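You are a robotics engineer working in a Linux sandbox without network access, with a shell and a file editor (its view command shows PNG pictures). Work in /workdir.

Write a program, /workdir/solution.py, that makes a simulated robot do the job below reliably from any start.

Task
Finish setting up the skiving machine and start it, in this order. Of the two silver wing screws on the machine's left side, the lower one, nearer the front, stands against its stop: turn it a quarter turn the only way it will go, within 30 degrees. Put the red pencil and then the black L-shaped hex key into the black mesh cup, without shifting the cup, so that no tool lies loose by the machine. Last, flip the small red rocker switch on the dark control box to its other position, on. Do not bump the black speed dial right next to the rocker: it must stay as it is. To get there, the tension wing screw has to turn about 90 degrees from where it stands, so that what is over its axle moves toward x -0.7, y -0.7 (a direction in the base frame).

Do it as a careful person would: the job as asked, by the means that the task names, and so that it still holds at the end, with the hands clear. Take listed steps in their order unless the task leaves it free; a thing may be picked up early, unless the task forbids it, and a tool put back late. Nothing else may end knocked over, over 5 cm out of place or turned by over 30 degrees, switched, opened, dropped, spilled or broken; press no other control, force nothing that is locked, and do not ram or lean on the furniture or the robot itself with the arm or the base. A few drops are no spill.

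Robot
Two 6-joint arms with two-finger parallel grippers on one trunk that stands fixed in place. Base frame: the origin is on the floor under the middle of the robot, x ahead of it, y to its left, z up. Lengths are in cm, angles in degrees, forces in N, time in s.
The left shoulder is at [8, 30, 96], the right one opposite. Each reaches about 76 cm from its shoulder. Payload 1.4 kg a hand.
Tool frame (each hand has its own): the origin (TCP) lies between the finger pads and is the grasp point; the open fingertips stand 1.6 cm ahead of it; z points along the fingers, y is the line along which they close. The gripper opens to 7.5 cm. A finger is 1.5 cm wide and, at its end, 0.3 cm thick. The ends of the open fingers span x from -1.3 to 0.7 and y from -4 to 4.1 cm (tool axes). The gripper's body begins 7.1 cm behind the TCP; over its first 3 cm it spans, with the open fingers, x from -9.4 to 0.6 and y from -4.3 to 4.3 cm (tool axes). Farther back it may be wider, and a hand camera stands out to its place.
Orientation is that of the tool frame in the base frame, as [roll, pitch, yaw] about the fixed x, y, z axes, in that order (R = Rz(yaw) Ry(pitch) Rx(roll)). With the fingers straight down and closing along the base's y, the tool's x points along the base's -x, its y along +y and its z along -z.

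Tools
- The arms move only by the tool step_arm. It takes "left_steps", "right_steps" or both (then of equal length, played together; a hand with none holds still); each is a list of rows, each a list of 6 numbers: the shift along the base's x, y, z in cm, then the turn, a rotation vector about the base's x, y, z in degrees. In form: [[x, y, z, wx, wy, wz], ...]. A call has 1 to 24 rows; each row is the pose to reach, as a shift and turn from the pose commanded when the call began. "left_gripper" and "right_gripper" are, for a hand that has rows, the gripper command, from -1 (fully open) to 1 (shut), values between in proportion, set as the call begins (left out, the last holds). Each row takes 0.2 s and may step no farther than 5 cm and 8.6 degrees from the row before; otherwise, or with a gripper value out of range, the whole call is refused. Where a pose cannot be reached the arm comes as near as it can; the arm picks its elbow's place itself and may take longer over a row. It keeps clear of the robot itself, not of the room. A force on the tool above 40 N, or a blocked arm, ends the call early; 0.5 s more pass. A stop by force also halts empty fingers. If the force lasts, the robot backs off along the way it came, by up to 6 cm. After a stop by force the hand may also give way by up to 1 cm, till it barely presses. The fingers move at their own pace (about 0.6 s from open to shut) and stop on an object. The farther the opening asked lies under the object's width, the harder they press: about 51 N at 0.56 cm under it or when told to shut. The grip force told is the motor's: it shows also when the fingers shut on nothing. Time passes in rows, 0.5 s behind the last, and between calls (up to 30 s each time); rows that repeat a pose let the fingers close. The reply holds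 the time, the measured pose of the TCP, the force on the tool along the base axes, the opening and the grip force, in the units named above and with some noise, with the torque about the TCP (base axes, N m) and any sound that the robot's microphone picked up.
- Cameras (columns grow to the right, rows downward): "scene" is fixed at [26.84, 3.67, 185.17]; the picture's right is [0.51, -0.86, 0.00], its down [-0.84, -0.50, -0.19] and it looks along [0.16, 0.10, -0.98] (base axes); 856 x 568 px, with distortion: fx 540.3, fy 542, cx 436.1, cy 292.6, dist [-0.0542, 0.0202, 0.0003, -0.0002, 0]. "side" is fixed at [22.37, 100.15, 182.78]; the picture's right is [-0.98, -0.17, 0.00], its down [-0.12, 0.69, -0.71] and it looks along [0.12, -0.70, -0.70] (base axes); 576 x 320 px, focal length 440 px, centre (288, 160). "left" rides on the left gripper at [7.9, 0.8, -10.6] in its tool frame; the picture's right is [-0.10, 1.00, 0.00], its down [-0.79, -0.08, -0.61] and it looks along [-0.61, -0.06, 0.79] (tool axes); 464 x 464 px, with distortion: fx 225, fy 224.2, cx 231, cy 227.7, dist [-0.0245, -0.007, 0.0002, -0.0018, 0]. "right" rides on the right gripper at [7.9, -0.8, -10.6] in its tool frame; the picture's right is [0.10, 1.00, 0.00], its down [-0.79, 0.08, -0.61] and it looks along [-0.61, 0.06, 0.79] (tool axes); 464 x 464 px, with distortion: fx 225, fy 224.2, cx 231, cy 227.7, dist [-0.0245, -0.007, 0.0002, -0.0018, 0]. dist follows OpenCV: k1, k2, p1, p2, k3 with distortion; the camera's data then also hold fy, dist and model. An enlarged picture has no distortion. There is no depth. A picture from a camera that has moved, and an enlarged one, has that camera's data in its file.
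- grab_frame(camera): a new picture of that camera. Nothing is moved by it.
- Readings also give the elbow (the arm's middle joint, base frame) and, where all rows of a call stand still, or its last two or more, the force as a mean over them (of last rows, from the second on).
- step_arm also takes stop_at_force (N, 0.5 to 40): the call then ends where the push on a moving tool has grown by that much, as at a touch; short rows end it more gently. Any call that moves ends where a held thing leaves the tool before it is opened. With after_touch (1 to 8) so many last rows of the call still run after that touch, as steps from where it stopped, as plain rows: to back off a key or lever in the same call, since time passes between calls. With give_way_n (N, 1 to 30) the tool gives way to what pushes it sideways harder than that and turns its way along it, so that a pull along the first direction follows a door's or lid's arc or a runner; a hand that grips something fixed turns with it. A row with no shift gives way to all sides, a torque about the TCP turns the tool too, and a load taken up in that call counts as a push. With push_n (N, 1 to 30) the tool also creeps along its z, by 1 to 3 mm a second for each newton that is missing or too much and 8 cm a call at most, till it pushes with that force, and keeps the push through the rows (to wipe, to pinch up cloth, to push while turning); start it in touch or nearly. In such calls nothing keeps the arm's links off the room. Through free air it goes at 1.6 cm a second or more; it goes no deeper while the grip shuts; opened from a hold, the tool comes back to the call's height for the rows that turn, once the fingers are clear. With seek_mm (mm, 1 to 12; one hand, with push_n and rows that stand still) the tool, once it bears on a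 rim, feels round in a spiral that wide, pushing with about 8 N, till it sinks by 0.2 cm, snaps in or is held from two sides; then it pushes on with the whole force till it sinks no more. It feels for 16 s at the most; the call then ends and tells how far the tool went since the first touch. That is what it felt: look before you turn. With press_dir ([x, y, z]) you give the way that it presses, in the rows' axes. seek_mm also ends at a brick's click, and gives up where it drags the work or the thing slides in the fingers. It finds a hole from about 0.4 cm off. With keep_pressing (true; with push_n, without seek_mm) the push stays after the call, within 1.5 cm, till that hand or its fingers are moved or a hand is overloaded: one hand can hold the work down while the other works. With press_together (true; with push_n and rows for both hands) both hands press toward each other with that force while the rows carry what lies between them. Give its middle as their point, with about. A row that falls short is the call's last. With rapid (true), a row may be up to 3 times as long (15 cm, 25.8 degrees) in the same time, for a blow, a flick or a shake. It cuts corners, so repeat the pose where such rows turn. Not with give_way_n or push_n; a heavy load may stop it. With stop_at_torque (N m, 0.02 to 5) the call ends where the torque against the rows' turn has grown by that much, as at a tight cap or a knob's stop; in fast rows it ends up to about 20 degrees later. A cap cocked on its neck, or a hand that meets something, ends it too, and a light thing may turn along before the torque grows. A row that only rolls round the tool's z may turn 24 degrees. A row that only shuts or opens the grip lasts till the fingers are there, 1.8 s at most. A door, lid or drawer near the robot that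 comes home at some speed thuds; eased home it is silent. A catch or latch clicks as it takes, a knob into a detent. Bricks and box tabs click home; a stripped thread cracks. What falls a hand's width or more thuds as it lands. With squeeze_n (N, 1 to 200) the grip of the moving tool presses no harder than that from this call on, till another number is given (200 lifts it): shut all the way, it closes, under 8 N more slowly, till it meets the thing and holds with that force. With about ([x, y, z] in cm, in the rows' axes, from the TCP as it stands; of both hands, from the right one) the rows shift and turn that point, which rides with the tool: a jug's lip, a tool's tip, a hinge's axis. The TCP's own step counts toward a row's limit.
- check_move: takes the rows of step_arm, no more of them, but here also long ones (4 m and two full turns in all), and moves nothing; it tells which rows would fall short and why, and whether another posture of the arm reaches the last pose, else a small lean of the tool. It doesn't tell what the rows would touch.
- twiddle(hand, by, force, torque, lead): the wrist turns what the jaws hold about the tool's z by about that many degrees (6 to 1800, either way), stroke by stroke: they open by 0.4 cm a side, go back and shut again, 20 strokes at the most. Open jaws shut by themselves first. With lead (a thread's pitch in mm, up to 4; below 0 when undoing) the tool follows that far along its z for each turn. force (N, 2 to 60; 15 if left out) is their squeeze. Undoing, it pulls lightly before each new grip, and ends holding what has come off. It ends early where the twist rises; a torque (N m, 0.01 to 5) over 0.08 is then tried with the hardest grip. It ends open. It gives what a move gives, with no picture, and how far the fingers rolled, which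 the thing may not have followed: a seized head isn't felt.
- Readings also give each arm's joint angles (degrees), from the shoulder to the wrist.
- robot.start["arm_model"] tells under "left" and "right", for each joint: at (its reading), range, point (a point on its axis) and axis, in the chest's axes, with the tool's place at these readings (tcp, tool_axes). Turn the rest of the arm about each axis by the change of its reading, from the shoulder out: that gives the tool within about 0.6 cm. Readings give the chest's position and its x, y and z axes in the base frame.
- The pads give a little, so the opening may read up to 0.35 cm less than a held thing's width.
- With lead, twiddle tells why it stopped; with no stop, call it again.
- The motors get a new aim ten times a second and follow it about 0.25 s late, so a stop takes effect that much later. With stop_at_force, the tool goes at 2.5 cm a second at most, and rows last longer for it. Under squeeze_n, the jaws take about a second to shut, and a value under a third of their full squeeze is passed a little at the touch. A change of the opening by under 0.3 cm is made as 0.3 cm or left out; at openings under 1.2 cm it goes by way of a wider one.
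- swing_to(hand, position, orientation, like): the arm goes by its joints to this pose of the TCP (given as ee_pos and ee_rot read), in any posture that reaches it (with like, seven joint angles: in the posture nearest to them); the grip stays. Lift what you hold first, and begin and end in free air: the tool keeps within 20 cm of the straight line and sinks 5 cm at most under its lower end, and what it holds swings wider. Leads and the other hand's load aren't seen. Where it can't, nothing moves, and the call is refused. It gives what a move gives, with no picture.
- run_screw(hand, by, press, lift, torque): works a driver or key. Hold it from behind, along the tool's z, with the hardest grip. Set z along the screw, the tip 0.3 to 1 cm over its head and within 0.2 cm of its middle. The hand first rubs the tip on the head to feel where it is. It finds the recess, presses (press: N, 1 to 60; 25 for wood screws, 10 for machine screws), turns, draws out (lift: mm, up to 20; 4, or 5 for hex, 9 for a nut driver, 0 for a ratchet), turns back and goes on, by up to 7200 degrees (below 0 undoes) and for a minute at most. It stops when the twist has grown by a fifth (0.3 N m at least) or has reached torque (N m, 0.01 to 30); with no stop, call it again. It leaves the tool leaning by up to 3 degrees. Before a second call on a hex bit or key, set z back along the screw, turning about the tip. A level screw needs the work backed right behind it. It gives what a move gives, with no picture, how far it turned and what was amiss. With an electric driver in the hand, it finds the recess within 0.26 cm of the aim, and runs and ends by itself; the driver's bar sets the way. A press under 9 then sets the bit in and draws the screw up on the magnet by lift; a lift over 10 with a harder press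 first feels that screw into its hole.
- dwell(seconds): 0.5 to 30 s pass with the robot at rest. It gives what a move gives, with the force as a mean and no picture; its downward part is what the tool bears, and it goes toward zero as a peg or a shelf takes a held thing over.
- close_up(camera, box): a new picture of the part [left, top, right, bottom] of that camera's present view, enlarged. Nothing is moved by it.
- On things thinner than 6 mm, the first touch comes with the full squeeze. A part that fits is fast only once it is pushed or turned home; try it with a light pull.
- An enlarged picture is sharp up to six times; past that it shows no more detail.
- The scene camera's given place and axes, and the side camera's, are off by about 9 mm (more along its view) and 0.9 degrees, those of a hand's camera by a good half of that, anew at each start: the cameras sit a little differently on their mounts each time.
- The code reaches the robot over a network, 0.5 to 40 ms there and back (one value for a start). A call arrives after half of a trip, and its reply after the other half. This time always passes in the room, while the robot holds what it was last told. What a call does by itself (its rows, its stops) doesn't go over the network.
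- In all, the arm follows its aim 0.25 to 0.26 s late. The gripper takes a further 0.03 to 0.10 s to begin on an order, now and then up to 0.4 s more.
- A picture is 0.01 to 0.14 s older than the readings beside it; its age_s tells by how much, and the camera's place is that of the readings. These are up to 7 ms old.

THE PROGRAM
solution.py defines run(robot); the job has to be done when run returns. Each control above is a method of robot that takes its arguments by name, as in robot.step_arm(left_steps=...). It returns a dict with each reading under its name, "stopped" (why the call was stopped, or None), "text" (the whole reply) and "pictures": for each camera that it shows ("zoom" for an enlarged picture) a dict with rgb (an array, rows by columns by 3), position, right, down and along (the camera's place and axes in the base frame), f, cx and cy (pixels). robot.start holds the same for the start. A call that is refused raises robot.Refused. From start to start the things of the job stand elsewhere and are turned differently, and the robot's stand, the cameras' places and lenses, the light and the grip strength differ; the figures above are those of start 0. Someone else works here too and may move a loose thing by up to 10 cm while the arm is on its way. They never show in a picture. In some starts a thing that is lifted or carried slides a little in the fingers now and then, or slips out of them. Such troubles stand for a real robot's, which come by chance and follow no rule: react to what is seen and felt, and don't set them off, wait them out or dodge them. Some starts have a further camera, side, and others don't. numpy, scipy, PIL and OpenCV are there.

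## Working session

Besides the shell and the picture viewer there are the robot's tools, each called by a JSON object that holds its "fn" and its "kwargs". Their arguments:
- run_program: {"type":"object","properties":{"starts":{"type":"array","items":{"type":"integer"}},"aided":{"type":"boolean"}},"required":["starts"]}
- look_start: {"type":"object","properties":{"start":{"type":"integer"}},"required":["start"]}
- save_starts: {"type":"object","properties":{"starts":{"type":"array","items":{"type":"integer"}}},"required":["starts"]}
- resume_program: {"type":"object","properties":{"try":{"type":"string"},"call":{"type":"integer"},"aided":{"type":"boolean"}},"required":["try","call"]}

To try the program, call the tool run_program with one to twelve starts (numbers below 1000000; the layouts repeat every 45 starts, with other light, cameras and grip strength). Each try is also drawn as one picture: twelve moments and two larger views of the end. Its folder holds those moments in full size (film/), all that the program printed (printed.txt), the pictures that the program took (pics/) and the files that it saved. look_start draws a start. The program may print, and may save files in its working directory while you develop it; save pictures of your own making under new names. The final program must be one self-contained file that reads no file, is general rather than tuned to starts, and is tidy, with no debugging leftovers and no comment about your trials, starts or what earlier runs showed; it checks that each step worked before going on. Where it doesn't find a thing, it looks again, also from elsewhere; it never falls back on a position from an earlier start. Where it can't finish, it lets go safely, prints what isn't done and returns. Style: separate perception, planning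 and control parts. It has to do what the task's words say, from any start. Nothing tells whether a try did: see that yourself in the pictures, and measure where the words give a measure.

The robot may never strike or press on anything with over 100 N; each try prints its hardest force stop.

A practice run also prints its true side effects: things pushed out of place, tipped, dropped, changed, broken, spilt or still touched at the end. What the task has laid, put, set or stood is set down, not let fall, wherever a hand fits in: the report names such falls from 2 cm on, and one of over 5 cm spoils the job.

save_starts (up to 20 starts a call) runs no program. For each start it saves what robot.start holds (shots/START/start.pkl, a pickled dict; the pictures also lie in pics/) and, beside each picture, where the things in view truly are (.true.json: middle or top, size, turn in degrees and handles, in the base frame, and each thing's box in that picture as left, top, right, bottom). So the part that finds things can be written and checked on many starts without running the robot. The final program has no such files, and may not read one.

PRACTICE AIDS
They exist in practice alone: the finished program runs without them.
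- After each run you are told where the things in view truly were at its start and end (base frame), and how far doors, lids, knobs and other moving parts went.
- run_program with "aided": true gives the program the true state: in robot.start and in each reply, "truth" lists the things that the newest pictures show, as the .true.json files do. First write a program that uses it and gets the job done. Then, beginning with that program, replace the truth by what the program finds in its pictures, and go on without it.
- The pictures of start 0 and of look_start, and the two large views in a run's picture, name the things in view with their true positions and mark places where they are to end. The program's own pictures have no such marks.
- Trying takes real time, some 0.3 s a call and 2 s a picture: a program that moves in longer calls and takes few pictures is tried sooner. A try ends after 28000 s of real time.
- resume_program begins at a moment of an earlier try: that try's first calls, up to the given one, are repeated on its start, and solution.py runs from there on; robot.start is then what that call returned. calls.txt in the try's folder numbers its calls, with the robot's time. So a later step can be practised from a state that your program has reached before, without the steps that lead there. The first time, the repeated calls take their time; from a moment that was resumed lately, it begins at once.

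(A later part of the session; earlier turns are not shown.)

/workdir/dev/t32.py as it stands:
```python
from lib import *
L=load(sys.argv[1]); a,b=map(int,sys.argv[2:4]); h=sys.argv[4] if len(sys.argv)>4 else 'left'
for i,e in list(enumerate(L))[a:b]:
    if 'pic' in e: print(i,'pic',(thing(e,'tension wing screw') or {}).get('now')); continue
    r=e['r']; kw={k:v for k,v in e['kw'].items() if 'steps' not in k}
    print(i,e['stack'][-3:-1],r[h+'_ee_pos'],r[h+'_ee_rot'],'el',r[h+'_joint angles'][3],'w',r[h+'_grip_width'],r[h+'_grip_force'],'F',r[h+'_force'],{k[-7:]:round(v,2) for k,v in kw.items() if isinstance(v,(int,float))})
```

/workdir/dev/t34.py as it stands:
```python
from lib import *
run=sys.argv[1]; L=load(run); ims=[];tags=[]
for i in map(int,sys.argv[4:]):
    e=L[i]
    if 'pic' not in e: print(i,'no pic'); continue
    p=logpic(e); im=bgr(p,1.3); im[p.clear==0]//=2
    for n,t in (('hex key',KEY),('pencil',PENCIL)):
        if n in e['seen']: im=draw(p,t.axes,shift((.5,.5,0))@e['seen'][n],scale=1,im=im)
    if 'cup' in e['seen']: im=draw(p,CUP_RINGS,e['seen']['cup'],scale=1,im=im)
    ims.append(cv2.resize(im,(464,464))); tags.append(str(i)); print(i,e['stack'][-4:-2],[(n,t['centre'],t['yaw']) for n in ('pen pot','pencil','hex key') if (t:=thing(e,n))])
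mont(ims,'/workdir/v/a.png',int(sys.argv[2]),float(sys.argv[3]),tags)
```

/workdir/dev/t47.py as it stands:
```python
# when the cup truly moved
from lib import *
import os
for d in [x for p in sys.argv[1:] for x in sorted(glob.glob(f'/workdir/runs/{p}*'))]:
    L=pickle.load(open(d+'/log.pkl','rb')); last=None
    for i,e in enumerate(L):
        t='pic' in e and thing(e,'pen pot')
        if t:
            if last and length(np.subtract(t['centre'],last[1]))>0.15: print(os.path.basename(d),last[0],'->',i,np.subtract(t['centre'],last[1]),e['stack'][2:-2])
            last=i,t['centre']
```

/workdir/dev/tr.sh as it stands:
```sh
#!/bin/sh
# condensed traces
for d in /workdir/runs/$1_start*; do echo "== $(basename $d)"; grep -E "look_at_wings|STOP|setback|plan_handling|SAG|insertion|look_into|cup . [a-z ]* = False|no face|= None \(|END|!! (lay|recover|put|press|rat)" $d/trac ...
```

{"fn": "run_program", "kwargs": {"starts": [16,22,24,25,26,27,28,29], "aided": true}}

```text
start 16: the program ran to its end; ended at 434 s after 243 calls; force stops 0; side effects: none; picture: runs/033_start16/film.png
truly, at the start (base frame, cm): tension wing screw middle [57.5, 49.8, 83.3], turned to -180.0 degrees (shut -180.0, open 180.0); pencil middle [26.0, 14.6, 78.4], turned 70.0 degrees; pen pot middle [49.4, -0.9, 82.9], turned -104.0 degrees; hex key middle [40.9, -6.7, 78.2], turned -29.0 degrees; skiver switch middle [74.6, 0.6, 83.1], turned to 9.0 degrees (shut 9.0, open -9.0); speed dial middle [78.1, -3.1, 83.4], turned to -45.0 degrees (shut -45.0, open 45.0); chestnut trial strip middle [37.8, 34.3, 78.1], turned -49.0 degrees; roller tilt knob middle [48.5, 37.6, 82.9], turned to 0.0 degrees (shut -180.0, open 180.0); tan leather offcut middle [49.0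, 26.6, 78.1], turned -15.0 degrees; roller height knob middle [48.7, 37.8, 80.1], turned to 0.0 degrees (shut -180.0, open 180.0); brown leather middle [53.6, 35.3, 87.9], turned to 0.6 degrees (shut 0.0, open 80.0); small knurled knob middle [54.2, 33.5, 83.9], turned to 0.0 degrees (shut -180.0, open 180.0); tan leather pocket middle [55.6, 37.3, 89.2], turned -45.0 degrees; tan leather pocket middle [29.3, 40.7, 78.4], turned -41.0 degrees; brown leather middle [27.3, 38.3, 78.4], turned to -0.0 degrees (shut 0.0, open 80.0); brown leather middle [31.3, 42.9, 78.4], turned to -0.0 degrees (shut 0.0, open 80.0)
truly, at the end (base frame, cm): tension wing screw middle [57.5, 49.8, 83.3], turned to -94.1 degrees (shut -180.0, open 180.0); pencil middle [50.1, -2.5, 85.6], turned -92.0 degrees; pen pot middle [49.5, -0.9, 82.9], turned -104.0 degrees; hex key middle [49.5, -0.9, 82.1], turned 172.0 degrees; skiver switch middle [74.6, 0.7, 83.1], turned to -9.0 degrees (shut 9.0, open -9.0); speed dial middle [78.1, -3.1, 83.4], turned to -45.0 degrees (shut -45.0, open 45.0); foot lift lever middle [57.7, 37.5, 103.7], turned to -0.0 degrees (shut 0.0, open 60.0); thickness dial middle [65.8, 40.0, 108.0], turned to 0.0 degrees (shut -60.0, open 120.0); tan leather pocket middle [55.6, 37.3, 89.2], turned -45.0 degrees; brown leather middle [53.6, 35.3, 87.9], turned to 0.6 degrees (shut 0.0, open 80.0); brown leather middle [57.5, 39.2, 90.4], turned to -0.5 degrees (shut 0.0, open 80.0); presser foot middle [62.5, 38.1, 95.3], slid to 0.06 (shut 0.0, open 0.8); roller tilt knob middle [48.5, 37.6, 82.9], turned to 0.0 degrees (shut -180.0, open 180.0); emery roller middle [61.0, 37.7, 88.7], turned to 1050.3 degrees (shut 0.0, open 360.0); brown leather middle [31.3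, 42.9, 78.4], turned to 0.0 degrees (shut 0.0, open 80.0); tan leather pocket middle [29.4, 40.7, 78.4], turned -41.0 degrees
truly, parts that move: tension wing screw turns from -180 (shut) to 180 (open) degrees: -180 at the start, -180 to -94.1 on the way, -94.1 at the end; skiver switch turns from 9 (shut) to -9 (open) degrees: 9 at the start, -9 to 9 on the way, -9 at the end; speed dial turns from -45 (shut) to 45 (open) degrees: -45 at the start, -45 to -45 on the way, -45 at the end; roller tilt knob turns from -180 (shut) to 180 (open) degrees: 0 at the start, 0 to 0 on the way, 0 at the end; roller height knob turns from -180 (shut) to 180 (open) degrees: 0 at the start, 0 to 0 on the way, 0 at the end; brown leather turns from 0 (shut) to 80 (open) degrees: 0.6 at the start, 0.6 to 0.6 on the way, 0.6 at the end; small knurled knob turns from -180 (shut) to 180 (open) degrees: 0 at the start, 0 to 0 on the way, 0 at the end; brown leather turns from 0 (shut) to 80 (open) degrees: -0 at the start, -0 to -0 on the way, 0 at the end
All done.

start 22: the program ran to its end; ended at 565 s after 283 calls; force stops 0; side effects: none; picture: runs/033_start22/film.png
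truly, at the start (base frame, cm): tension wing screw middle [43.4, 71.0, 83.3], turned to -180.0 degrees (shut -180.0, open 180.0); pencil middle [22.9, 39.3, 78.4], turned -22.0 degrees; pen pot middle [50.4, 26.5, 82.9], turned 153.0 degrees; hex key middle [20.2, 23.4, 78.2], turned 50.0 degrees; skiver switch middle [60.4, 21.8, 83.1], turned to 9.0 degrees (shut 9.0, open -9.0); speed dial middle [63.9, 18.1, 83.4], turned to -45.0 degrees (shut -45.0, open 45.0); brown leather middle [17.2, 64.1, 78.4], turned to -0.0 degrees (shut 0.0, open 80.0); tan leather pocket middle [15.2, 61.9, 78.4], turned -41.0 degrees; brown leather middle [19.5, 67.4, 78.4], turned to -0.0 degrees (shut 0.0, open 80.0); chestnut trial strip middle [23.7, 55.5, 78.1], turned -49.0 degrees; brown leather middle [13.2, 59.6, 78.4], turned to -0.0 degrees (shut 0.0, open 80.0); chestnut leather pocket middle [21.9, 69.3, 78.4], turned -52.0 degrees; brown leather middle [24.3, 71.1, 78.4], turned to -0.0 degrees (shut 0.0, open 80.0); roller tilt knob middle [34.4, 58.8, 82.9], turned to 0.0 degrees (shut -180.0, open 180.0); roller height knob middle [34.6, 59.0, 80.1], turned to 0.0 degrees (shut -180.0, open 180.0); brown leather middle [27.5, 73.5, 78.4], turned to 0.0 degrees (shut 0.0, open 80.0)
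truly, at the end (base frame, cm): tension wing screw middle [43.4, 71.0, 83.3], turned to -94.9 degrees (shut -180.0, open 180.0); pencil middle [50.2, 28.2, 85.6], turned 106.0 degrees; pen pot middle [50.4, 26.5, 82.9], turned 154.0 degrees; hex key middle [49.5, 28.0, 83.2], turned -133.0 degrees; skiver switch middle [60.5, 21.9, 83.1], turned to -9.0 degrees (shut 9.0, open -9.0); speed dial middle [63.9, 18.1, 83.4], turned to -45.0 degrees (shut -45.0, open 45.0); foot lift lever middle [43.6, 58.7, 103.7], turned to -0.0 degrees (shut 0.0, open 60.0); thickness dial middle [51.6, 61.2, 108.0], turned to 0.0 degrees (shut -60.0, open 120.0); presser foot middle [48.3, 59.3, 95.3], slid to 0.06 (shut 0.0, open 0.8); brown leather middle [39.5, 56.5, 87.9], turned to 0.6 degrees (shut 0.0, open 80.0); tan leather pocket middle [41.5, 58.5, 89.2], turned -45.0 degrees; brown leather middle [43.4, 60.4, 90.4], turned to -0.5 degrees (shut 0.0, open 80.0); emery roller middle [46.9, 58.9, 88.7], turned to 1191.1 degrees (shut 0.0, open 360.0); small knurled knob middle [40.0, 54.7, 83.9], turned to 0.0 degrees (shut -180.0, open 180.0); wide knurled knob middle [46.6, 46.9, 81.3], turned to 0.0 degrees (shut -180.0, open 180.0); edge guide middle [50.3, 65.2, 91.8], slid to 0.0 (shut 0.0, open 0.5)
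truly, parts that move: tension wing screw turns from -180 (shut) to 180 (open) degrees: -180 at the start, -180 to -94.9 on the way, -94.9 at the end; skiver switch turns from 9 (shut) to -9 (open) degrees: 9 at the start, -9 to 9 on the way, -9 at the end; speed dial turns from -45 (shut) to 45 (open) degrees: -45 at the start, -45 to -45 on the way, -45 at the end; brown leather turns from 0 (shut) to 80 (open) degrees: -0 at the start, -0 to -0 on the way, -0 at the end; brown leather turns from 0 (shut) to 80 (open) degrees: -0 at the start, -0 to -0 on the way, -0 at the end; brown leather turns from 0 (shut) to 80 (open) degrees: -0 at the start, -0 to -0 on the way, -0 at the end; brown leather turns from 0 (shut) to 80 (open) degrees: -0 at the start, -0 to -0 on the way, -0 at the end; roller tilt knob turns from -180 (shut) to 180 (open) degrees: 0 at the start, 0 to 0 on the way, 0 at the end
All done.

start 24: the program ran to its end; ended at 439 s after 236 calls; force stops 0; side effects: none; picture: runs/033_start24/film.png
truly, at the start (base frame, cm): tension wing screw middle [75.9, 14.5, 83.3], turned to -180.0 degrees (shut -180.0, open 180.0); pencil middle [45.5, -7.6, 78.4], turned -97.0 degrees; pen pot middle [43.0, -26.8, 82.9], turned -110.0 degrees; hex key middle [30.1, -11.9, 78.2], turned -169.0 degrees; skiver switch middle [53.2, -32.3, 83.1], turned to 9.0 degrees (shut 9.0, open -9.0); speed dial middle [53.0, -37.4, 83.4], turned to -45.0 degrees (shut -45.0, open 45.0); brown leather middle [46.4, 27.8, 78.4], turned to -0.0 degrees (shut 0.0, open 80.0); tan leather pocket middle [49.5, 28.0, 78.4], turned -86.0 degrees; brown leather middle [52.5, 28.2, 78.4], turned to -0.0 degrees (shut 0.0, open 80.0); brown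 leather middle [56.5, 28.9, 78.4], turned to -0.0 degrees (shut 0.0, open 80.0); chestnut trial strip middle [51.0, 17.5, 78.1], turned -94.0 degrees; chestnut leather pocket middle [59.5, 28.5, 78.4], turned -97.0 degrees; brown leather middle [62.5, 28.1, 78.4], turned to -0.0 degrees (shut 0.0, open 80.0); chestnut leather offcut middle [55.0, -23.5, 78.1], turned -140.0 degrees; roller tilt knob middle [60.9, 12.3, 82.9], turned to 0.0 degrees (shut -180.0, open 180.0); brown leather middle [66.5, 27.5, 78.4], turned to 0.0 degrees (shut 0.0, open 80.0)
truly, at the end (base frame, cm): tension wing screw middle [75.9, 14.5, 83.3], turned to -83.0 degrees (shut -180.0, open 180.0); pencil middle [44.7, -26.0, 85.5], turned -124.0 degrees; pen pot middle [43.0, -26.7, 82.9], turned -110.0 degrees; hex key middle [43.1, -27.7, 82.4], turned 142.0 degrees; skiver switch middle [53.2, -32.3, 83.1], turned to -9.0 degrees (shut 9.0, open -9.0); speed dial middle [53.0, -37.4, 83.4], turned to -45.0 degrees (shut -45.0, open 45.0); brown leather middle [46.4, 27.8, 78.4], turned to -0.0 degrees (shut 0.0, open 80.0)
truly, parts that move: tension wing screw turns from -180 (shut) to 180 (open) degrees: -180 at the start, -180 to -83 on the way, -83 at the end; skiver switch turns from 9 (shut) to -9 (open) degrees: 9 at the start, -9 to 9 on the way, -9 at the end; speed dial turns from -45 (shut) to 45 (open) degrees: -45 at the start, -45 to -45 on the way, -45 at the end; brown leather turns from 0 (shut) to 80 (open) degrees: -0 at the start, -0 to -0 on the way, -0 at the end; brown leather turns from 0 (shut) to 80 (open) degrees: -0 at the start, -0 to -0 on the way, -0 at the end; brown leather turns from 0 (shut) to 80 (open) degrees: -0 at the start, -0 to -0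 on the way, -0 at the end; brown leather turns from 0 (shut) to 80 (open) degrees: -0 at the start, -0 to -0 on the way, -0 at the end; roller tilt knob turns from -180 (shut) to 180 (open) degrees: 0 at the start, 0 to 0 on the way, 0 at the end
All done.

start 25: the program ran to its end; ended at 435 s after 244 calls; force stops 0; side effects: none; picture: runs/033_start25/film.png
truly, at the start (base frame, cm): tension wing screw middle [57.5, 49.8, 83.3], turned to -180.0 degrees (shut -180.0, open 180.0); pencil middle [41.6, 10.6, 78.4], turned 72.0 degrees; pen pot middle [48.0, -16.5, 82.9], turned -121.0 degrees; hex key middle [34.0, -2.1, 78.2], turned -125.0 degrees; skiver switch middle [74.6, 0.6, 83.1], turned to 9.0 degrees (shut 9.0, open -9.0); speed dial middle [78.1, -3.1, 83.4], turned to -45.0 degrees (shut -45.0, open 45.0); tan back panel middle [27.1, 61.7, 78.4], turned -43.0 degrees; gridded work mat middle [21.9, 62.2, 78.1], turned -45.0 degrees; chestnut leather pocket middle [36.1, 48.1, 78.4], turned -52.0 degrees; black leather middle [38.0, 63.5, 78.4], turned to 0.0 degrees (shut 0.0, open 80.0); brown leather middle [38.4, 49.9, 78.4], turned to -0.0 degrees (shut 0.0, open 80.0); brown leather middle [33.6, 46.2, 78.4], turned to -0.0 degrees (shut 0.0, open 80.0); black leather strap middle [34.3, 67.5, 78.4], turned 43.0 degrees; brown leather middle [41.7, 52.3, 78.4], turned to 0.0 degrees (shut 0.0, open 80.0); brown leather middle [31.3, 42.9, 78.4], turned to -0.0 degrees (shut 0.0, open 80.0); skived tan pocket middle [43.5, 54.8, 78.4], turned 144.0 degrees
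truly, at the end (base frame, cm): tension wing screw middle [57.5, 49.8, 83.3], turned to -94.8 degrees (shut -180.0, open 180.0); pencil middle [48.4, -18.3, 85.7], turned -105.0 degrees; pen pot middle [48.0, -16.4, 82.9], turned -121.0 degrees; hex key middle [48.5, -16.4, 82.4], turned 142.0 degrees; skiver switch middle [74.6, 0.7, 83.1], turned to -9.0 degrees (shut 9.0, open -9.0); speed dial middle [78.1, -3.1, 83.4], turned to -45.0 degrees (shut -45.0, open 45.0); foot lift lever middle [57.7, 37.5, 103.7], turned to -0.0 degrees (shut 0.0, open 60.0); thickness dial middle [65.8, 40.0, 108.0], turned to 0.0 degrees (shut -60.0, open 120.0); tan leather pocket middle [55.6, 37.3, 89.2], turned -45.0 degrees; brown leather middle [53.6, 35.3, 87.9], turned to 0.6 degrees (shut 0.0, open 80.0); brown leather middle [57.5, 39.2, 90.4], turned to -0.5 degrees (shut 0.0, open 80.0); presser foot middle [62.5, 38.1, 95.3], slid to 0.06 (shut 0.0, open 0.8); roller tilt knob middle [48.5, 37.6, 82.9], turned to 0.0 degrees (shut -180.0, open 180.0); tan leather pocket middle [29.4, 40.7, 78.4], turned -41.0 degrees; brown leather middle [31.3, 42.9, 78.4], turned to -0.0 degrees (shut 0.0, open 80.0); brown leather middle [27.3, 38.3, 78.4], turned to -0.0 degrees (shut 0.0, open 80.0)
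truly, parts that move: tension wing screw turns from -180 (shut) to 180 (open) degrees: -180 at the start, -180 to -94.8 on the way, -94.8 at the end; skiver switch turns from 9 (shut) to -9 (open) degrees: 9 at the start, -9 to 9 on the way, -9 at the end; speed dial turns from -45 (shut) to 45 (open) degrees: -45 at the start, -45 to -45 on the way, -45 at the end; black leather turns from 0 (shut) to 80 (open) degrees: 0 at the start, 0 to 0 on the way, 0 at the end; brown leather turns from 0 (shut) to 80 (open) degrees: -0 at the start, -0 to -0 on the way, -0 at the end; brown leather turns from 0 (shut) to 80 (open) degrees: -0 at the start, -0 to -0 on the way, -0 at the end; brown leather turns from 0 (shut) to 80 (open) degrees: 0 at the start, 0 to 0 on the way, 0 at the end; brown leather turns from 0 (shut) to 80 (open) degrees: -0 at the start, -0 to -0 on the way, -0 at the end
All done.

start 26: the program ran to its end; ended at 464 s after 243 calls; force stops 0; side effects: none; picture: runs/033_start26/film.png
truly, at the start (base frame, cm): tension wing screw middle [75.9, 14.5, 83.3], turned to -180.0 degrees (shut -180.0, open 180.0); pencil middle [29.4, 11.9, 78.4], turned -128.0 degrees; pen pot middle [37.5, -8.7, 82.9], turned 93.0 degrees; hex key middle [24.6, -14.7, 78.2], turned -166.0 degrees; skiver switch middle [53.2, -32.3, 83.1], turned to 9.0 degrees (shut 9.0, open -9.0); speed dial middle [53.0, -37.4, 83.4], turned to -45.0 degrees (shut -45.0, open 45.0); brown leather middle [46.4, 27.8, 78.4], turned to -0.0 degrees (shut 0.0, open 80.0); tan leather pocket middle [49.5, 28.0, 78.4], turned -86.0 degrees; brown leather middle [52.5, 28.2, 78.4], turned to -0.0 degrees (shut 0.0, open 80.0); brown leather middle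 [56.5, 28.9, 78.4], turned to -0.0 degrees (shut 0.0, open 80.0); chestnut trial strip middle [51.0, 17.5, 78.1], turned -94.0 degrees; chestnut leather pocket middle [59.5, 28.5, 78.4], turned -97.0 degrees; chestnut leather offcut middle [55.0, -16.9, 78.1], turned -140.0 degrees; brown leather middle [62.5, 28.1, 78.4], turned to -0.0 degrees (shut 0.0, open 80.0); tan leather offcut middle [53.5, 11.1, 78.1], turned -60.0 degrees; roller tilt knob middle [60.9, 12.3, 82.9], turned to 0.0 degrees (shut -180.0, open 180.0)
truly, at the end (base frame, cm): tension wing screw middle [75.9, 14.5, 83.3], turned to -83.1 degrees (shut -180.0, open 180.0); pencil middle [37.0, -7.2, 85.5], turned -79.0 degrees; pen pot middle [37.5, -8.7, 82.9], turned 93.0 degrees; hex key middle [37.6, -8.6, 82.0], turned -31.0 degrees; skiver switch middle [53.2, -32.3, 83.1], turned to -9.0 degrees (shut 9.0, open -9.0); speed dial middle [53.0, -37.4, 83.4], turned to -45.0 degrees (shut -45.0, open 45.0); brown leather middle [46.4, 27.8, 78.4], turned to -0.0 degrees (shut 0.0, open 80.0)
truly, parts that move: tension wing screw turns from -180 (shut) to 180 (open) degrees: -180 at the start, -180 to -83.1 on the way, -83.1 at the end; skiver switch turns from 9 (shut) to -9 (open) degrees: 9 at the start, -9 to 9 on the way, -9 at the end; speed dial turns from -45 (shut) to 45 (open) degrees: -45 at the start, -45 to -45 on the way, -45 at the end; brown leather turns from 0 (shut) to 80 (open) degrees: -0 at the start, -0 to -0 on the way, -0 at the end; brown leather turns from 0 (shut) to 80 (open) degrees: -0 at the start, -0 to -0 on the way, -0 at the end; brown leather turns from 0 (shut) to 80 (open) degrees: -0 at the start, -0 to -0 on the way, -0 at the end; brown leather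 turns from 0 (shut) to 80 (open) degrees: -0 at the start, -0 to -0 on the way, 0 at the end; roller tilt knob turns from -180 (shut) to 180 (open) degrees: 0 at the start, 0 to 0 on the way, 0 at the end
All done.

start 27: the program ran to its end; ended at 638 s after 325 calls; force stops 0; side effects: none; picture: runs/033_start27/film.png
truly, at the start (base frame, cm): tension wing screw middle [75.9, 14.5, 83.3], turned to -180.0 degrees (shut -180.0, open 180.0); pencil middle [37.1, 3.9, 78.4], turned 15.0 degrees; pen pot middle [42.4, -8.2, 82.9], turned 117.0 degrees; hex key middle [26.9, -5.7, 78.2], turned 74.0 degrees; skiver switch middle [53.2, -32.3, 83.1], turned to 9.0 degrees (shut 9.0, open -9.0); speed dial middle [53.0, -37.4, 83.4], turned to -45.0 degrees (shut -45.0, open 45.0); brown leather middle [46.4, 27.8, 78.4], turned to -0.0 degrees (shut 0.0, open 80.0); tan leather pocket middle [49.5, 28.0, 78.4], turned -86.0 degrees; brown leather middle [52.5, 28.2, 78.4], turned to -0.0 degrees (shut 0.0, open 80.0); brown leather middle [56.5, 28.9, 78.4], turned to -0.0 degrees (shut 0.0, open 80.0); chestnut trial strip middle [51.0, 17.5, 78.1], turned -94.0 degrees; chestnut leather pocket middle [59.5, 28.5, 78.4], turned -97.0 degrees; chestnut leather offcut middle [59.7, -20.0, 78.1], turned -140.0 degrees; brown leather middle [62.5, 28.1, 78.4], turned to -0.0 degrees (shut 0.0, open 80.0); roller tilt knob middle [60.9, 12.3, 82.9], turned to 0.0 degrees (shut -180.0, open 180.0); brown leather middle [66.5, 27.5, 78.4], turned to 0.0 degrees (shut 0.0, open 80.0)
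truly, at the end (base frame, cm): tension wing screw middle [75.9, 14.5, 83.3], turned to -88.0 degrees (shut -180.0, open 180.0); pencil middle [40.6, -8.4, 85.5], turned -19.0 degrees; pen pot middle [42.4, -8.1, 82.9], turned 117.0 degrees; hex key middle [42.3, -8.0, 82.1], turned 62.0 degrees; skiver switch middle [53.2, -32.3, 83.1], turned to -9.0 degrees (shut 9.0, open -9.0); speed dial middle [53.0, -37.4, 83.4], turned to -45.0 degrees (shut -45.0, open 45.0)
truly, parts that move: tension wing screw turns from -180 (shut) to 180 (open) degrees: -180 at the start, -180 to -88 on the way, -88 at the end; skiver switch turns from 9 (shut) to -9 (open) degrees: 9 at the start, -9 to 9 on the way, -9 at the end; speed dial turns from -45 (shut) to 45 (open) degrees: -45 at the start, -45 to -45 on the way, -45 at the end; brown leather turns from 0 (shut) to 80 (open) degrees: -0 at the start, -0 to -0 on the way, -0 at the end; brown leather turns from 0 (shut) to 80 (open) degrees: -0 at the start, -0 to -0 on the way, -0 at the end; brown leather turns from 0 (shut) to 80 (open) degrees: -0 at the start, -0 to -0 on the way, -0 at the end; brown leather turns from 0 (shut) to 80 (open) degrees: -0 at the start, -0 to -0 on the way, -0 at the end; roller tilt knob turns from -180 (shut) to 180 (open) degrees: 0 at the start, 0 to 0 on the way, 0 at the end
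All done.

start 28: the program ran to its end; ended at 468 s after 250 calls; force stops 0; side effects: none; picture: runs/033_start28/film.png
truly, at the start (base frame, cm): tension wing screw middle [75.9, 14.5, 83.3], turned to -180.0 degrees (shut -180.0, open 180.0); pencil middle [48.1, 3.8, 78.4], turned -107.0 degrees; pen pot middle [48.1, -24.0, 82.9], turned 16.0 degrees; hex key middle [32.3, -7.6, 78.2], turned 92.0 degrees; skiver switch middle [53.2, -32.3, 83.1], turned to 9.0 degrees (shut 9.0, open -9.0); speed dial middle [53.0, -37.4, 83.4], turned to -45.0 degrees (shut -45.0, open 45.0); brown leather middle [46.4, 27.8, 78.4], turned to -0.0 degrees (shut 0.0, open 80.0); tan leather pocket middle [49.5, 28.0, 78.4], turned -86.0 degrees; brown leather middle [52.5, 28.2, 78.4], turned to -0.0 degrees (shut 0.0, open 80.0); brown leather middle [56.5, 28.9, 78.4], turned to -0.0 degrees (shut 0.0, open 80.0); chestnut trial strip middle [51.0, 17.5, 78.1], turned -94.0 degrees; chestnut leather pocket middle [59.5, 28.5, 78.4], turned -97.0 degrees; chestnut leather offcut middle [59.7, -20.0, 78.1], turned -140.0 degrees; brown leather middle [62.5, 28.1, 78.4], turned to -0.0 degrees (shut 0.0, open 80.0); roller tilt knob middle [60.9, 12.3, 82.9], turned to 0.0 degrees (shut -180.0, open 180.0); brown leather middle [66.5, 27.5, 78.4], turned to 0.0 degrees (shut 0.0, open 80.0)
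truly, at the end (base frame, cm): tension wing screw middle [75.9, 14.5, 83.3], turned to -92.8 degrees (shut -180.0, open 180.0); pencil middle [47.1, -22.5, 85.6], turned -84.0 degrees; pen pot middle [48.1, -23.9, 82.9], turned 17.0 degrees; hex key middle [47.7, -23.0, 83.0], turned -43.0 degrees; skiver switch middle [53.2, -32.3, 83.1], turned to -9.0 degrees (shut 9.0, open -9.0); speed dial middle [53.0, -37.4, 83.4], turned to -45.0 degrees (shut -45.0, open 45.0); burnishing wheel middle [63.0, -50.8, 87.5], turned to 0.0 degrees (shut 0.0, open 360.0)
truly, parts that move: tension wing screw turns from -180 (shut) to 180 (open) degrees: -180 at the start, -180 to -92.8 on the way, -92.8 at the end; skiver switch turns from 9 (shut) to -9 (open) degrees: 9 at the start, -9 to 9 on the way, -9 at the end; speed dial turns from -45 (shut) to 45 (open) degrees: -45 at the start, -45 to -45 on the way, -45 at the end; brown leather turns from 0 (shut) to 80 (open) degrees: -0 at the start, -0 to -0 on the way, -0 at the end; brown leather turns from 0 (shut) to 80 (open) degrees: -0 at the start, -0 to -0 on the way, -0 at the end; brown leather turns from 0 (shut) to 80 (open) degrees: -0 at the start, -0 to -0 on the way, -0 at the end; brown leather turns from 0 (shut) to 80 (open) degrees: -0 at the start, -0 to -0 on the way, -0 at the end; roller tilt knob turns from -180 (shut) to 180 (open) degrees: 0 at the start, 0 to 0 on the way, 0 at the end
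All done.

start 29: the program ran to its end; ended at 448 s after 238 calls; force stops 0; side effects: none; picture: runs/033_start29/film.png
truly, at the start (base frame, cm): tension wing screw middle [75.9, 14.5, 83.3], turned to -180.0 degrees (shut -180.0, open 180.0); pencil middle [45.5, 2.0, 78.4], turned -140.0 degrees; pen pot middle [32.9, -22.1, 82.9], turned -100.0 degrees; hex key middle [33.2, -2.5, 78.2], turned 112.0 degrees; skiver switch middle [53.2, -32.3, 83.1], turned to 9.0 degrees (shut 9.0, open -9.0); speed dial middle [53.0, -37.4, 83.4], turned to -45.0 degrees (shut -45.0, open 45.0); brown leather middle [46.4, 27.8, 78.4], turned to -0.0 degrees (shut 0.0, open 80.0); tan leather pocket middle [49.5, 28.0, 78.4], turned -86.0 degrees; brown leather middle [52.5, 28.2, 78.4], turned to -0.0 degrees (shut 0.0, open 80.0); brown leather middle [56.5, 28.9, 78.4], turned to -0.0 degrees (shut 0.0, open 80.0); chestnut trial strip middle [51.0, 17.5, 78.1], turned -94.0 degrees; chestnut leather pocket middle [59.5, 28.5, 78.4], turned -97.0 degrees; chestnut leather offcut middle [58.0, -20.0, 78.1], turned -140.0 degrees; brown leather middle [62.5, 28.1, 78.4], turned to -0.0 degrees (shut 0.0, open 80.0); roller tilt knob middle [60.9, 12.3, 82.9], turned to 0.0 degrees (shut -180.0, open 180.0); brown leather middle [66.5, 27.5, 78.4], turned to 0.0 degrees (shut 0.0, open 80.0)
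truly, at the end (base frame, cm): tension wing screw middle [75.9, 14.5, 83.3], turned to -81.2 degrees (shut -180.0, open 180.0); pencil middle [30.9, -22.3, 85.7], turned 153.0 degrees; pen pot middle [32.9, -22.1, 82.9], turned -100.0 degrees; hex key middle [31.7, -21.3, 83.0], turned 45.0 degrees; skiver switch middle [53.2, -32.3, 83.1], turned to -9.0 degrees (shut 9.0, open -9.0); speed dial middle [53.0, -37.4, 83.4], turned to -45.0 degrees (shut -45.0, open 45.0); brown leather middle [46.4, 27.8, 78.4], turned to -0.0 degrees (shut 0.0, open 80.0); burnishing wheel middle [63.0, -50.8, 87.5], turned to 0.0 degrees (shut 0.0, open 360.0)
truly, parts that move: tension wing screw turns from -180 (shut) to 180 (open) degrees: -180 at the start, -180 to -81.2 on the way, -81.2 at the end; skiver switch turns from 9 (shut) to -9 (open) degrees: 9 at the start, -9 to 9 on the way, -9 at the end; speed dial turns from -45 (shut) to 45 (open) degrees: -45 at the start, -45 to -45 on the way, -45 at the end; brown leather turns from 0 (shut) to 80 (open) degrees: -0 at the start, -0 to -0 on the way, -0 at the end; brown leather turns from 0 (shut) to 80 (open) degrees: -0 at the start, -0 to -0 on the way, -0 at the end; brown leather turns from 0 (shut) to 80 (open) degrees: -0 at the start, -0 to -0 on the way, -0 at the end; brown leather turns from 0 (shut) to 80 (open) degrees: -0 at the start, -0 to -0 on the way, -0 at the end; roller tilt knob turns from -180 (shut) to 180 (open) degrees: 0 at the start, 0 to 0 on the way, 0 at the end
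All done.
```

```bash
cd /workdir && dev/tr.sh 033 130 | grep -v "insertion\|look_at_wings = [0-9] " ; cd dev; python3 t47.py 033
```

```text
== 033_start16
57 look_at_wings = 92 ((92 1.18 0.71))  -94.1
97 plan_handling pencil = (L [ 2. 0. 180. 20. 0. 0.] None 0.01) 
142 look_into_cup pencil = True (0.99 0.88) [ 0.7 -1.6 7.5] T[49.9, -2.5, 85.6] -91.0 55 [78.3, 92.9] T[49.4, -0.9, 82.9] -104.0 0
151 plan_handling hex key = (R [-3.5 0. 0. 30. 0. 0. ] None 1.35) 
161 setback the hex key is not between the fingers
173 plan_handling hex key = (R [-3.5 0. 0. 30. 0. 0. ] None 1.49) 
213 look_into_cup hex key = True (0.96 0.88 0.91) [ 0.9 -1.6 7.6] T[50.1, -2.5, 85.6] -92.0 55 [78.3, 92.9] T[49.5, -0.9, 82.9] -1
243 END cpu 41 t 433.6
== 033_start22
81 look_at_wings = 90 ((90 1.19 0.60))  -94.9
108 spot L cup = None (29/0.51) T[50.4, 26.5, 82.9] 153.0 0 
113 no face L [14.3 28.5 78.7]
120 plan_handling pencil = (L [ 2. 0. 180. 20. 0. 0.] None 0.03) 
131 measure_load L pencil = 3.60 SAG ((21.50 0.94)) T[23.1, 39.1, 89.6] -22.0 29 [86.1, 93.1] <[24.5 37.6 92.5] 160> aim-[0. 0.2 0
144 measure_load L pencil = 0.00 SAG ((21.50 0.88)) T[50.2, 26.7, 98.5] 102.0 85 [90.0, 107.0] <[ 47.7 27.1 102.6] -147> aim-[-0. 
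149 lower_into_cup L pencil = False ((10/0.56 [ 0.5 -0.1 0.5]) (15/0.56 [ 0.4 -0.1 0.4]) (16/0.48 [ 0.5 -0. 0.2])) T[50.1, 26.8, 9
160 measure_load L pencil = 0.07 SAG ((21.00 0.88)) T[51.0, 28.1, 98.1] 98.0 78 [89.6, 106.6] <[ 49. 27.7 102.3] -115> aim-[0. 0.2
175 look_into_cup pencil = True (0.94 0.92) [-0.2 1.7 7.5] T[50.2, 28.1, 85.6] 107.0 83 [78.3, 92.9] T[50.4, 26.5, 82.9] 154.0 0 
182 plan_handling hex key = (L [ 2.2 0. 180. 10. 0. 0. ] <[28.6 24. 78.2] 91> 4.53) 
208 plan_handling hex key = (L [-3.5 0. 0. 30. 0. 0. ] None 1.89) 
232 lower_into_cup L hex key = False ((7/0.35 [-0. -0.5 -0.2])) T[49.7, 26.5, 95.5] 130.0 86 [90.4, 100.5] T[50.4, 26.5, 82.9] 154
257 look_into_cup hex key = True (0.84 0.42 0.90 0.91) [-0. 1.7 7.5] T[50.2, 28.2, 85.6] 106.0 82 [78.3, 92.9] T[50.4, 26.5, 82.9]
283 END cpu 114 t 564.6
== 033_start24
74 look_at_wings = 104 ((104 1.10 0.77))  -83.0
108 plan_handling pencil = (L [ -2. 0. 0. 20. -14. 0.] None 0.41) 
156 look_into_cup pencil = True (0.95 0.91) [0.4 1.6 7.5] T[43.2, -25.3, 85.5] -102.0 112 [78.2, 92.8] T[43.0, -26.8, 82.9] -110.0
165 plan_handling hex key = (R [-3.5 0. 0. 10. 0. 0. ] None 2.82) 
190 lower_into_cup R hex key = False ((8/0.67 [ 0. -0.1 -0. ]) (11/0.58 [-0. -0.2 -0.2]) (12/0.44 [ 0.1 -0.3 -0.3])) T[41.3, -27.2
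215 look_into_cup hex key = True (0.95 0.68 0.93 0.95) [1.7 0.9 7.6] T[44.7, -26.0, 85.5] -124.0 121 [78.2, 92.9] T[43.0, -26.7, 8
236 END cpu 55 t 439.4
== 033_start25
57 look_at_wings = 92 ((92 1.15 0.62))  -94.8
96 plan_handling pencil = (L [ 2. 0. 180. 20. 0. 0.] None 0.01) 
140 look_into_cup pencil = True (0.97 0.89) [ 0.4 -1.7 7.5] T[48.1, -18.2, 85.6] -95.0 72 [78.3, 92.9] T[48.0, -16.5, 82.9] -121.0
150 plan_handling hex key = (L [-3.5 0. 0. 20. 0. 0. ] None 2.01) 
194 look_into_cup hex key = True (1.00 0.92 0.91) [ 0.5 -1.8 7.6] T[48.4, -18.3, 85.7] -105.0 84 [78.3, 93.1] T[48.0, -16.4, 82.9]
210 STOP stopped in row 6 (left hand): the arm was blocked (hand on something outside); the commanded pose is now the measured one
234 STOP stopped in row 6 (left hand): the arm was blocked (hand on something outside); the commanded pose is now the measured one
244 END cpu 37 t 434.6
== 033_start26
74 look_at_wings = 102 ((102 1.15 0.72))  -83.1
109 plan_handling pencil = (L [ 2. 0. 180. 20. 0. 0.] None 0.03) 
149 look_into_cup pencil = True (0.91 0.92) [-0.3 1.6 7.5] T[37.0, -7.2, 85.5] -79.0 124 [78.2, 92.8] T[37.5, -8.7, 82.9] 93.0 0 
158 plan_handling hex key = (R [2.2 0. 0. 0. 0. 0. ] <[ 30.2 -20.8 78.2] 106> 4.03) 
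183 plan_handling hex key = (R [-3.5 0. 0. 30. 0. 0. ] None 1.82) 
222 look_into_cup hex key = True (0.93 0.59 0.91 0.84) [-0.3 1.6 7.5] T[37.0, -7.2, 85.5] -79.0 124 [78.2, 92.8] T[37.5, -8.7, 82.
243 END cpu 58 t 464.2
== 033_start27
84 look_at_wings = 98 ((98 1.15 0.55))  -88.0
120 plan_handling pencil = (L [ 2. 0. 180. 30. 0. 0.] None 0.13) 
164 look_into_cup pencil = True (0.62 0.77) [-1.4 0.9 7.5] T[40.9, -7.7, 85.5] -30.0 123 [78.2, 92.7] T[42.4, -8.2, 82.9] 117.0 0 
173 plan_handling hex key = (R [-3.5 0. 0. 30. 14. 0. ] None 2.71) 
232 look_into_cup hex key = False (0.70 0.51 0.72 0.54 0.78 0.61 0.72 0.61 0.72 0.77 0.76 0.67) [-1.8 -0.3 7.6] T[40.6, -8.4, 85.5
236 spot R hex key = None (0.03 0.53) T[42.3, -8.0, 82.1] 62.0 130 [78.3, 85.9]
239 spot R hex key = None (0.11 0.56) T[42.3, -8.0, 82.1] 62.0 130 [78.3, 85.9]
242 spot R hex key = None (0.16 0.38) T[42.3, -8.0, 82.1] 62.0 130 [78.3, 85.9]
245 spot L hex key = None (0.58) T[42.3, -8.0, 82.1] 62.0 130 [78.3, 85.9]
247 spot L hex key = None (0.53) T[42.3, -8.0, 82.1] 62.0 130 [78.3, 85.9]
251 spot R hex key = None (0.60 0.76) T[42.3, -8.0, 82.1] 62.0 130 [78.3, 85.9]
254 spot L hex key = None (0.52) T[42.3, -8.0, 82.1] 62.0 130 [78.3, 85.9]
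257 spot R hex key = None (0.38) T[42.3, -8.0, 82.1] 62.0 130 [78.3, 85.9]
260 spot R hex key = None (0.66 0.59) T[42.3, -8.0, 82.1] 62.0 130 [78.3, 85.9]
264 spot L hex key = None (0.61 0.63) T[42.3, -8.0, 82.1] 62.0 130 [78.3, 85.9]
266 spot L hex key = None (0.39) T[42.3, -8.0, 82.1] 62.0 130 [78.3, 85.9]
272 spot R hex key = None (0.61 0.50) T[42.3, -8.0, 82.1] 62.0 130 [78.3, 85.9]
276 spot L hex key = None (0.43) T[42.3, -8.0, 82.1] 62.0 130 [78.3, 85.9]
279 spot R hex key = None (0.35) T[42.3, -8.0, 82.1] 62.0 130 [78.3, 85.9]
281 spot R hex key = None (0.46) T[42.3, -8.0, 82.1] 62.0 130 [78.3, 85.9]
285 spot L hex key = None (0.58) T[42.3, -8.0, 82.1] 62.0 130 [78.3, 85.9]
287 spot L hex key = None (0.32) T[42.3, -8.0, 82.1] 62.0 130 [78.3, 85.9]
291 spot R hex key = None (0.53) T[42.3, -8.0, 82.1] 62.0 130 [78.3, 85.9]
296 spot L hex key = None (0.62 0.60) T[42.3, -8.0, 82.1] 62.0 130 [78.3, 85.9]
300 spot R hex key = None (0.51) T[42.3, -8.0, 82.1] 62.0 130 [78.3, 85.9]
302 spot R hex key = None (0.45) T[42.3, -8.0, 82.1] 62.0 130 [78.3, 85.9]
325 END cpu 68 t 637.7
== 033_start28
84 look_at_wings = 94 ((94 1.28 0.68))  -92.8
121 plan_handling pencil = (L [-2. 0. 0. 30. 0. 0.] None 0.18) 
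166 look_into_cup pencil = True (0.88 0.89) [-0.6 1.7 7.5] T[47.3, -22.5, 85.5] -87.0 95 [78.2, 92.8] T[48.1, -24.0, 82.9] 16.0 0 
175 plan_handling hex key = (R [-3.5 0. 0. 30. 0. 0. ] None 1.17) 
220 look_into_cup hex key = True (0.92 0.66 0.83 0.52 0.85 0.93) [-0.6 1.6 7.5] T[47.1, -22.5, 85.6] -84.0 96 [78.2, 92.9] T[48.1,
250 END cpu 54 t 468.4
== 033_start29
84 look_at_wings = 106 ((106 1.07 0.68))  -81.2
120 plan_handling pencil = (L [-2. 0. 0. 20. 0. 0.] None 0.10) 
163 look_into_cup pencil = True (0.80 0.87) [-1.3 1.1 7.5] T[31.5, -21.1, 85.6] 137.0 126 [78.3, 92.8] T[32.9, -22.1, 82.9] -100.0
173 plan_handling hex key = (R [-3.5 0. 0. 30. 0. 0. ] None 1.69) 
216 look_into_cup hex key = True (0.39 0.58 0.58 0.92) [-1.9 -0.1 7.6] T[30.9, -22.3, 85.7] 153.0 123 [78.3, 93.1] T[32.9, -22.1, 
238 END cpu 55 t 448.5
```

```bash
cd /workdir && sed -n '/put_away hex/,/insert/p' runs/033_start16/trace.txt | cut -c1-230 | head -24; sed -n '/press_rocker/,$p' runs/033_start25/trace.txt | cut -c1-200; cd dev; python3 t32.py 033_start16 152 163 right | cut -c1-200;  python3 t34.py 033_start27 4 0.75 249 250 259 263 211 215 219 223
```

```text
142  > put_away hex key
146   spot L hex key = <[40.3 -8.6 78.2] -30> (0.93 0.98) T[40.9, -6.7, 78.2] -29.0 0 [78.0, 78.5]
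149   spot R hex key = <[39.6 -7.8 78.2] -28> (0.99) T[40.9, -6.7, 78.2] -29.0 0 [78.0, 78.5]
151   spot R cup = <[49.  -0.8 78.5] 0> (75/0.82) T[49.4, -0.9, 82.9] -104.0 0 
151   plan_handling hex key = (R [-3.5  0.   0.  30.   0.   0. ] None 1.35) 
151   > pick_up R hex key [-3.5  0.   0.  30.   0.   0. ]
154    spot R hex key = <[39.7 -7.4 78.2] -27> (0.98) T[40.9, -6.7, 78.2] -29.0 0 [78.0, 78.5]
156    spot R hex key = <[39.7 -7.3 78.2] -28> (0.98) T[40.9, -6.7, 78.2] -29.0 0 [78.0, 78.5]
159    come_down R <[35.9 -5.4 79.3] -28> = None <[35.8 -5.5 80. ] -27> aim-[-0.4  0.   0. ] w3.24 F[0.2 0.9 1. ]
161     !! measure_load the hex key is not between the fingers
161    !! pick_up the hex key is not between the fingers
161   setback the hex key is not between the fingers
161   > recover R hex key
169   spot R hex key = <[37.8 -2.4 78.2] -29> (0.98) T[39.0, -1.4, 78.2] -30.0 0 [78.0, 78.5]
171   spot R hex key = <[37.9 -2.1 78.2] -29> (0.99) T[39.0, -1.4, 78.2] -30.0 0 [78.0, 78.5]
173   spot R cup = <[49.  -0.7 78.6] 0> (72/0.80) T[49.4, -0.9, 82.9] -104.0 0 
173   plan_handling hex key = (R [-3.5  0.   0.  30.   0.   0. ] None 1.49) 
173   > pick_up R hex key [-3.5  0.   0.  30.   0.   0. ]
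175    spot R hex key = <[37.6 -2.1 78.2] -29> (0.98) T[39.0, -1.4, 78.2] -30.0 0 [78.0, 78.5]
177    spot R hex key = <[37.6 -2.  78.2] -29> (0.98) T[39.0, -1.4, 78.2] -30.0 0 [78.0, 78.5]
179    come_down R <[33.9  0.1 79.3] -29> = None <[34.   0.1 80.2] -29> aim-[-0.1 -0.1 -0.1] w3.16 F[ 0.7  2.4 -0.5]
181    measure_load R hex key = 0.26  ((-0.30 0.96) (0.00 0.96)) T[38.9, -1.5, 78.3] -28.0 0 [78.0, 78.5] <[33.9 -0.  80.1] -29> aim-[-0.   0.1 -0.8] w0.43 F[-1.3 -1.7  2.7]
183    measure_load R hex key = 0.00  ((-0.50 0.77)) T[38.8, -1.5, 90.2] -29.0 1 [89.9, 90.4] <[34.  -0.2 92.2] -28> aim-[-0.1  0.2  0.6] w0.43 F[-0.9  0.1 -3.1]
183   > insert R hex key
194  > press_rocker
194   plan_press L = (<[75.3  2.1 85. ] -103> 1.81) dip 20
194   plan_press R = (<[75.1  1.  84.9] -58> 2.49) dip 17
198   spot L control box = <[75.6  0.6 78.4] 46> (54/0.64) T[74.6, 0.6, 83.1] 9.0
198   plan_press L = (<[75.2  2.2 85.1] -107> 1.70) dip 22
201   spot L control box = <[75.7  0.5 78.7] 46> (55/0.68) T[74.6, 0.6, 83.1] 9.0
204   spot L control box = <[75.7  0.5 78.7] 46> (53/0.65) T[74.6, 0.6, 83.1] 9.0
206   press <[75.8  2.  85.5] -106> aim-[-0.4  0.1 -2. ] w0.0 F[-7.   2.5  4. ]
207   press <[75.8  2.1 85.4] -106> aim-[-0.8  0.3 -3.5] w0.0 F[-0.6  1.1  2.9]
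208   press <[75.8  2.1 85.4] -106> aim-[-1.3  0.5 -4.9] w0.0 F[-4.   1.8  4.3]
209   press <[75.8  2.1 85.3] -106> aim-[-1.9  0.7 -6.3] w0.0 F[-6.6  2.7  6.3]
210   STOP stopped in row 6 (left hand): the arm was blocked (hand on something outside); the commanded pose is now the measured one <[76.  2. 86.] -105> aim-[0. 0. 0.] w0.0 F[ 4.  -1.4 -0.6]
211   press <[75.8  2.  85.5] -106> aim-[-0.5  0.1 -2. ] w0.0 F[-6.   2.8  2.3]
217   spot L control box = <[75.8  0.7 78.8] 46> (57/0.69) T[74.6, 0.6, 83.1] 8.9
218  look_at_rocker = -9 (19.69 0.09) T[74.6, 0.6, 83.1] 8.9
218  > press_rocker
218   plan_press L = (<[75.3  2.1 85.4] -97> 1.74) dip 22
218   plan_press R = (<[75.2  1.1 85.2] -53> 2.43) dip 17
220   spot L control box = <[76.1  0.9 78.3] 45> (51/0.61) T[74.6, 0.6, 83.1] 8.9
220   plan_press L = (<[75.6  2.4 84.8] -96> 1.69) dip 23
223   spot L control box = <[75.7  0.6 78.6] 45> (67/0.79) T[74.6, 0.6, 83.1] 8.9
226   spot L control box = <[75.7  0.6 78.7] 46> (64/0.80) T[74.6, 0.6, 83.1] 8.9
229   press <[75.2  2.1 85.5] -96> aim-[-0.2 -0.1 -1.2] w0.02 F[-4.8  0.7  2.1]
230   press <[75.3  2.1 85.4] -96> aim-[-0.6  0.1 -2.7] w0.02 F[-6.3  2.8  3.5]
231   press <[75.3  2.1 85.3] -95> aim-[-1.1  0.3 -4. ] w0.0 F[-6.3  2.1  4.7]
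232   press <[75.3  2.1 85.3] -95> aim-[-1.6  0.5 -5.5] w0.0 F[-4.4  2.5  3.9]
233   press <[75.2  2.1 85.1] -95> aim-[-2.2  0.7 -6.7] w0.0 F[-7.8  3.1  5.4]
233   heard: click
234   STOP stopped in row 6 (left hand): the arm was blocked (hand on something outside); the commanded pose is now the measured one <[75.4  2.2 85.5] -95> aim-[0. 0. 0.] w0.02 F[ 2.4 -1.  -0.3]
235   press <[75.2  2.1 85.1] -95> aim-[-0.2 -0.1 -0.8] w0.02 F[1.1 0.7 1.9]
240   spot L control box = <[76.   0.9 78.3] 46> (57/0.70) T[74.6, 0.7, 83.1] -9.0
241  look_at_rocker = 9 (0.06 14.88) T[74.6, 0.7, 83.1] -9.0
244  END cpu 37 t 434.6
152 ['swing', 'play'] [36.31, -5.85, 89.94] [-179.5, -29.7, -28.4] el 105.7 w 7.51 0.0 F [3.2, 4.8, -0.6] {}
153 pic -94.1
154 ['follow', 'play'] [36.49, -5.28, 84.3] [-178.0, -29.9, -28.8] el 110.9 w 3.24 0.0 F [0.5, -0.5, 1.3] {'gripper': 0.15}
155 pic -94.1
156 ['follow', 'play'] [36.44, -5.13, 82.25] [-178.1, -29.9, -28.6] el 111.9 w 3.24 0.0 F [-0.2, -0.8, 0.8] {}
157 ['swing', 'play'] [35.87, -5.31, 81.96] [-179.1, -30.2, -27.5] el 112.9 w 3.24 0.0 F [-0.9, -1.3, 0.5] {}
158 ['follow', 'play'] [35.91, -5.29, 80.19] [-179.1, -30.7, -27.5] el 113.5 w 3.24 0.1 F [0.2, 0.9, 1.0] {'t_force': 6}
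159 ['follow', 'play'] [35.91, -5.42, 80.17] [-179.3, -31.5, -27.4] el 113.8 w 0.0 21.0 F [-1.4, -0.8, 3.6] {'ueeze_n': 40, 'gripper': 1.0}
160 pic -94.1
161 ['follow', 'play'] [35.99, -5.6, 92.32] [179.4, -31.3, -26.6] el 103.0 w 0.0 20.9 F [0.8, 0.2, -2.5] {}
162 ['follow', 'play'] [35.99, -5.57, 92.33] [179.4, -31.3, -26.6] el 103.0 w 2.4 0.1 F [-0.7, 0.6, -2.0] {'gripper': 0.36}
249 ['spot', 'look'] [('pen pot', [42.4, -8.1, 82.9], 117.0), ('pencil', [40.6, -8.4, 85.5], -19.0), ('hex key', [42.3, -8.0, 82.1], 62.0)]
250 ['spot', 'look'] [('pen pot', [42.4, -8.1, 82.9], 117.0), ('pencil', [40.6, -8.4, 85.5], -19.0), ('hex key', [42.3, -8.0, 82.1], 62.0)]
259 ['spot', 'look'] [('pen pot', [42.4, -8.1, 82.9], 117.0), ('pencil', [40.6, -8.4, 85.5], -19.0), ('hex key', [42.3, -8.0, 82.1], 62.0)]
263 ['spot', 'look'] [('pen pot', [42.4, -8.1, 82.9], 117.0), ('pencil', [40.6, -8.4, 85.5], -19.0), ('hex key', [42.3, -8.0, 82.1], 62.0)]
211 no pic
215 no pic
219 ['spot', 'look'] [('pen pot', [42.4, -8.1, 82.9], 117.0), ('pencil', [40.6, -8.4, 85.5], -19.0), ('hex key', [42.3, -8.0, 82.1], 62.0)]
223 ['spot', 'look'] [('pen pot', [42.4, -8.1, 82.9], 117.0), ('pencil', [40.6, -8.4, 85.5], -19.0), ('hex key', [42.3, -8.0, 82.1], 62.0)]
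```

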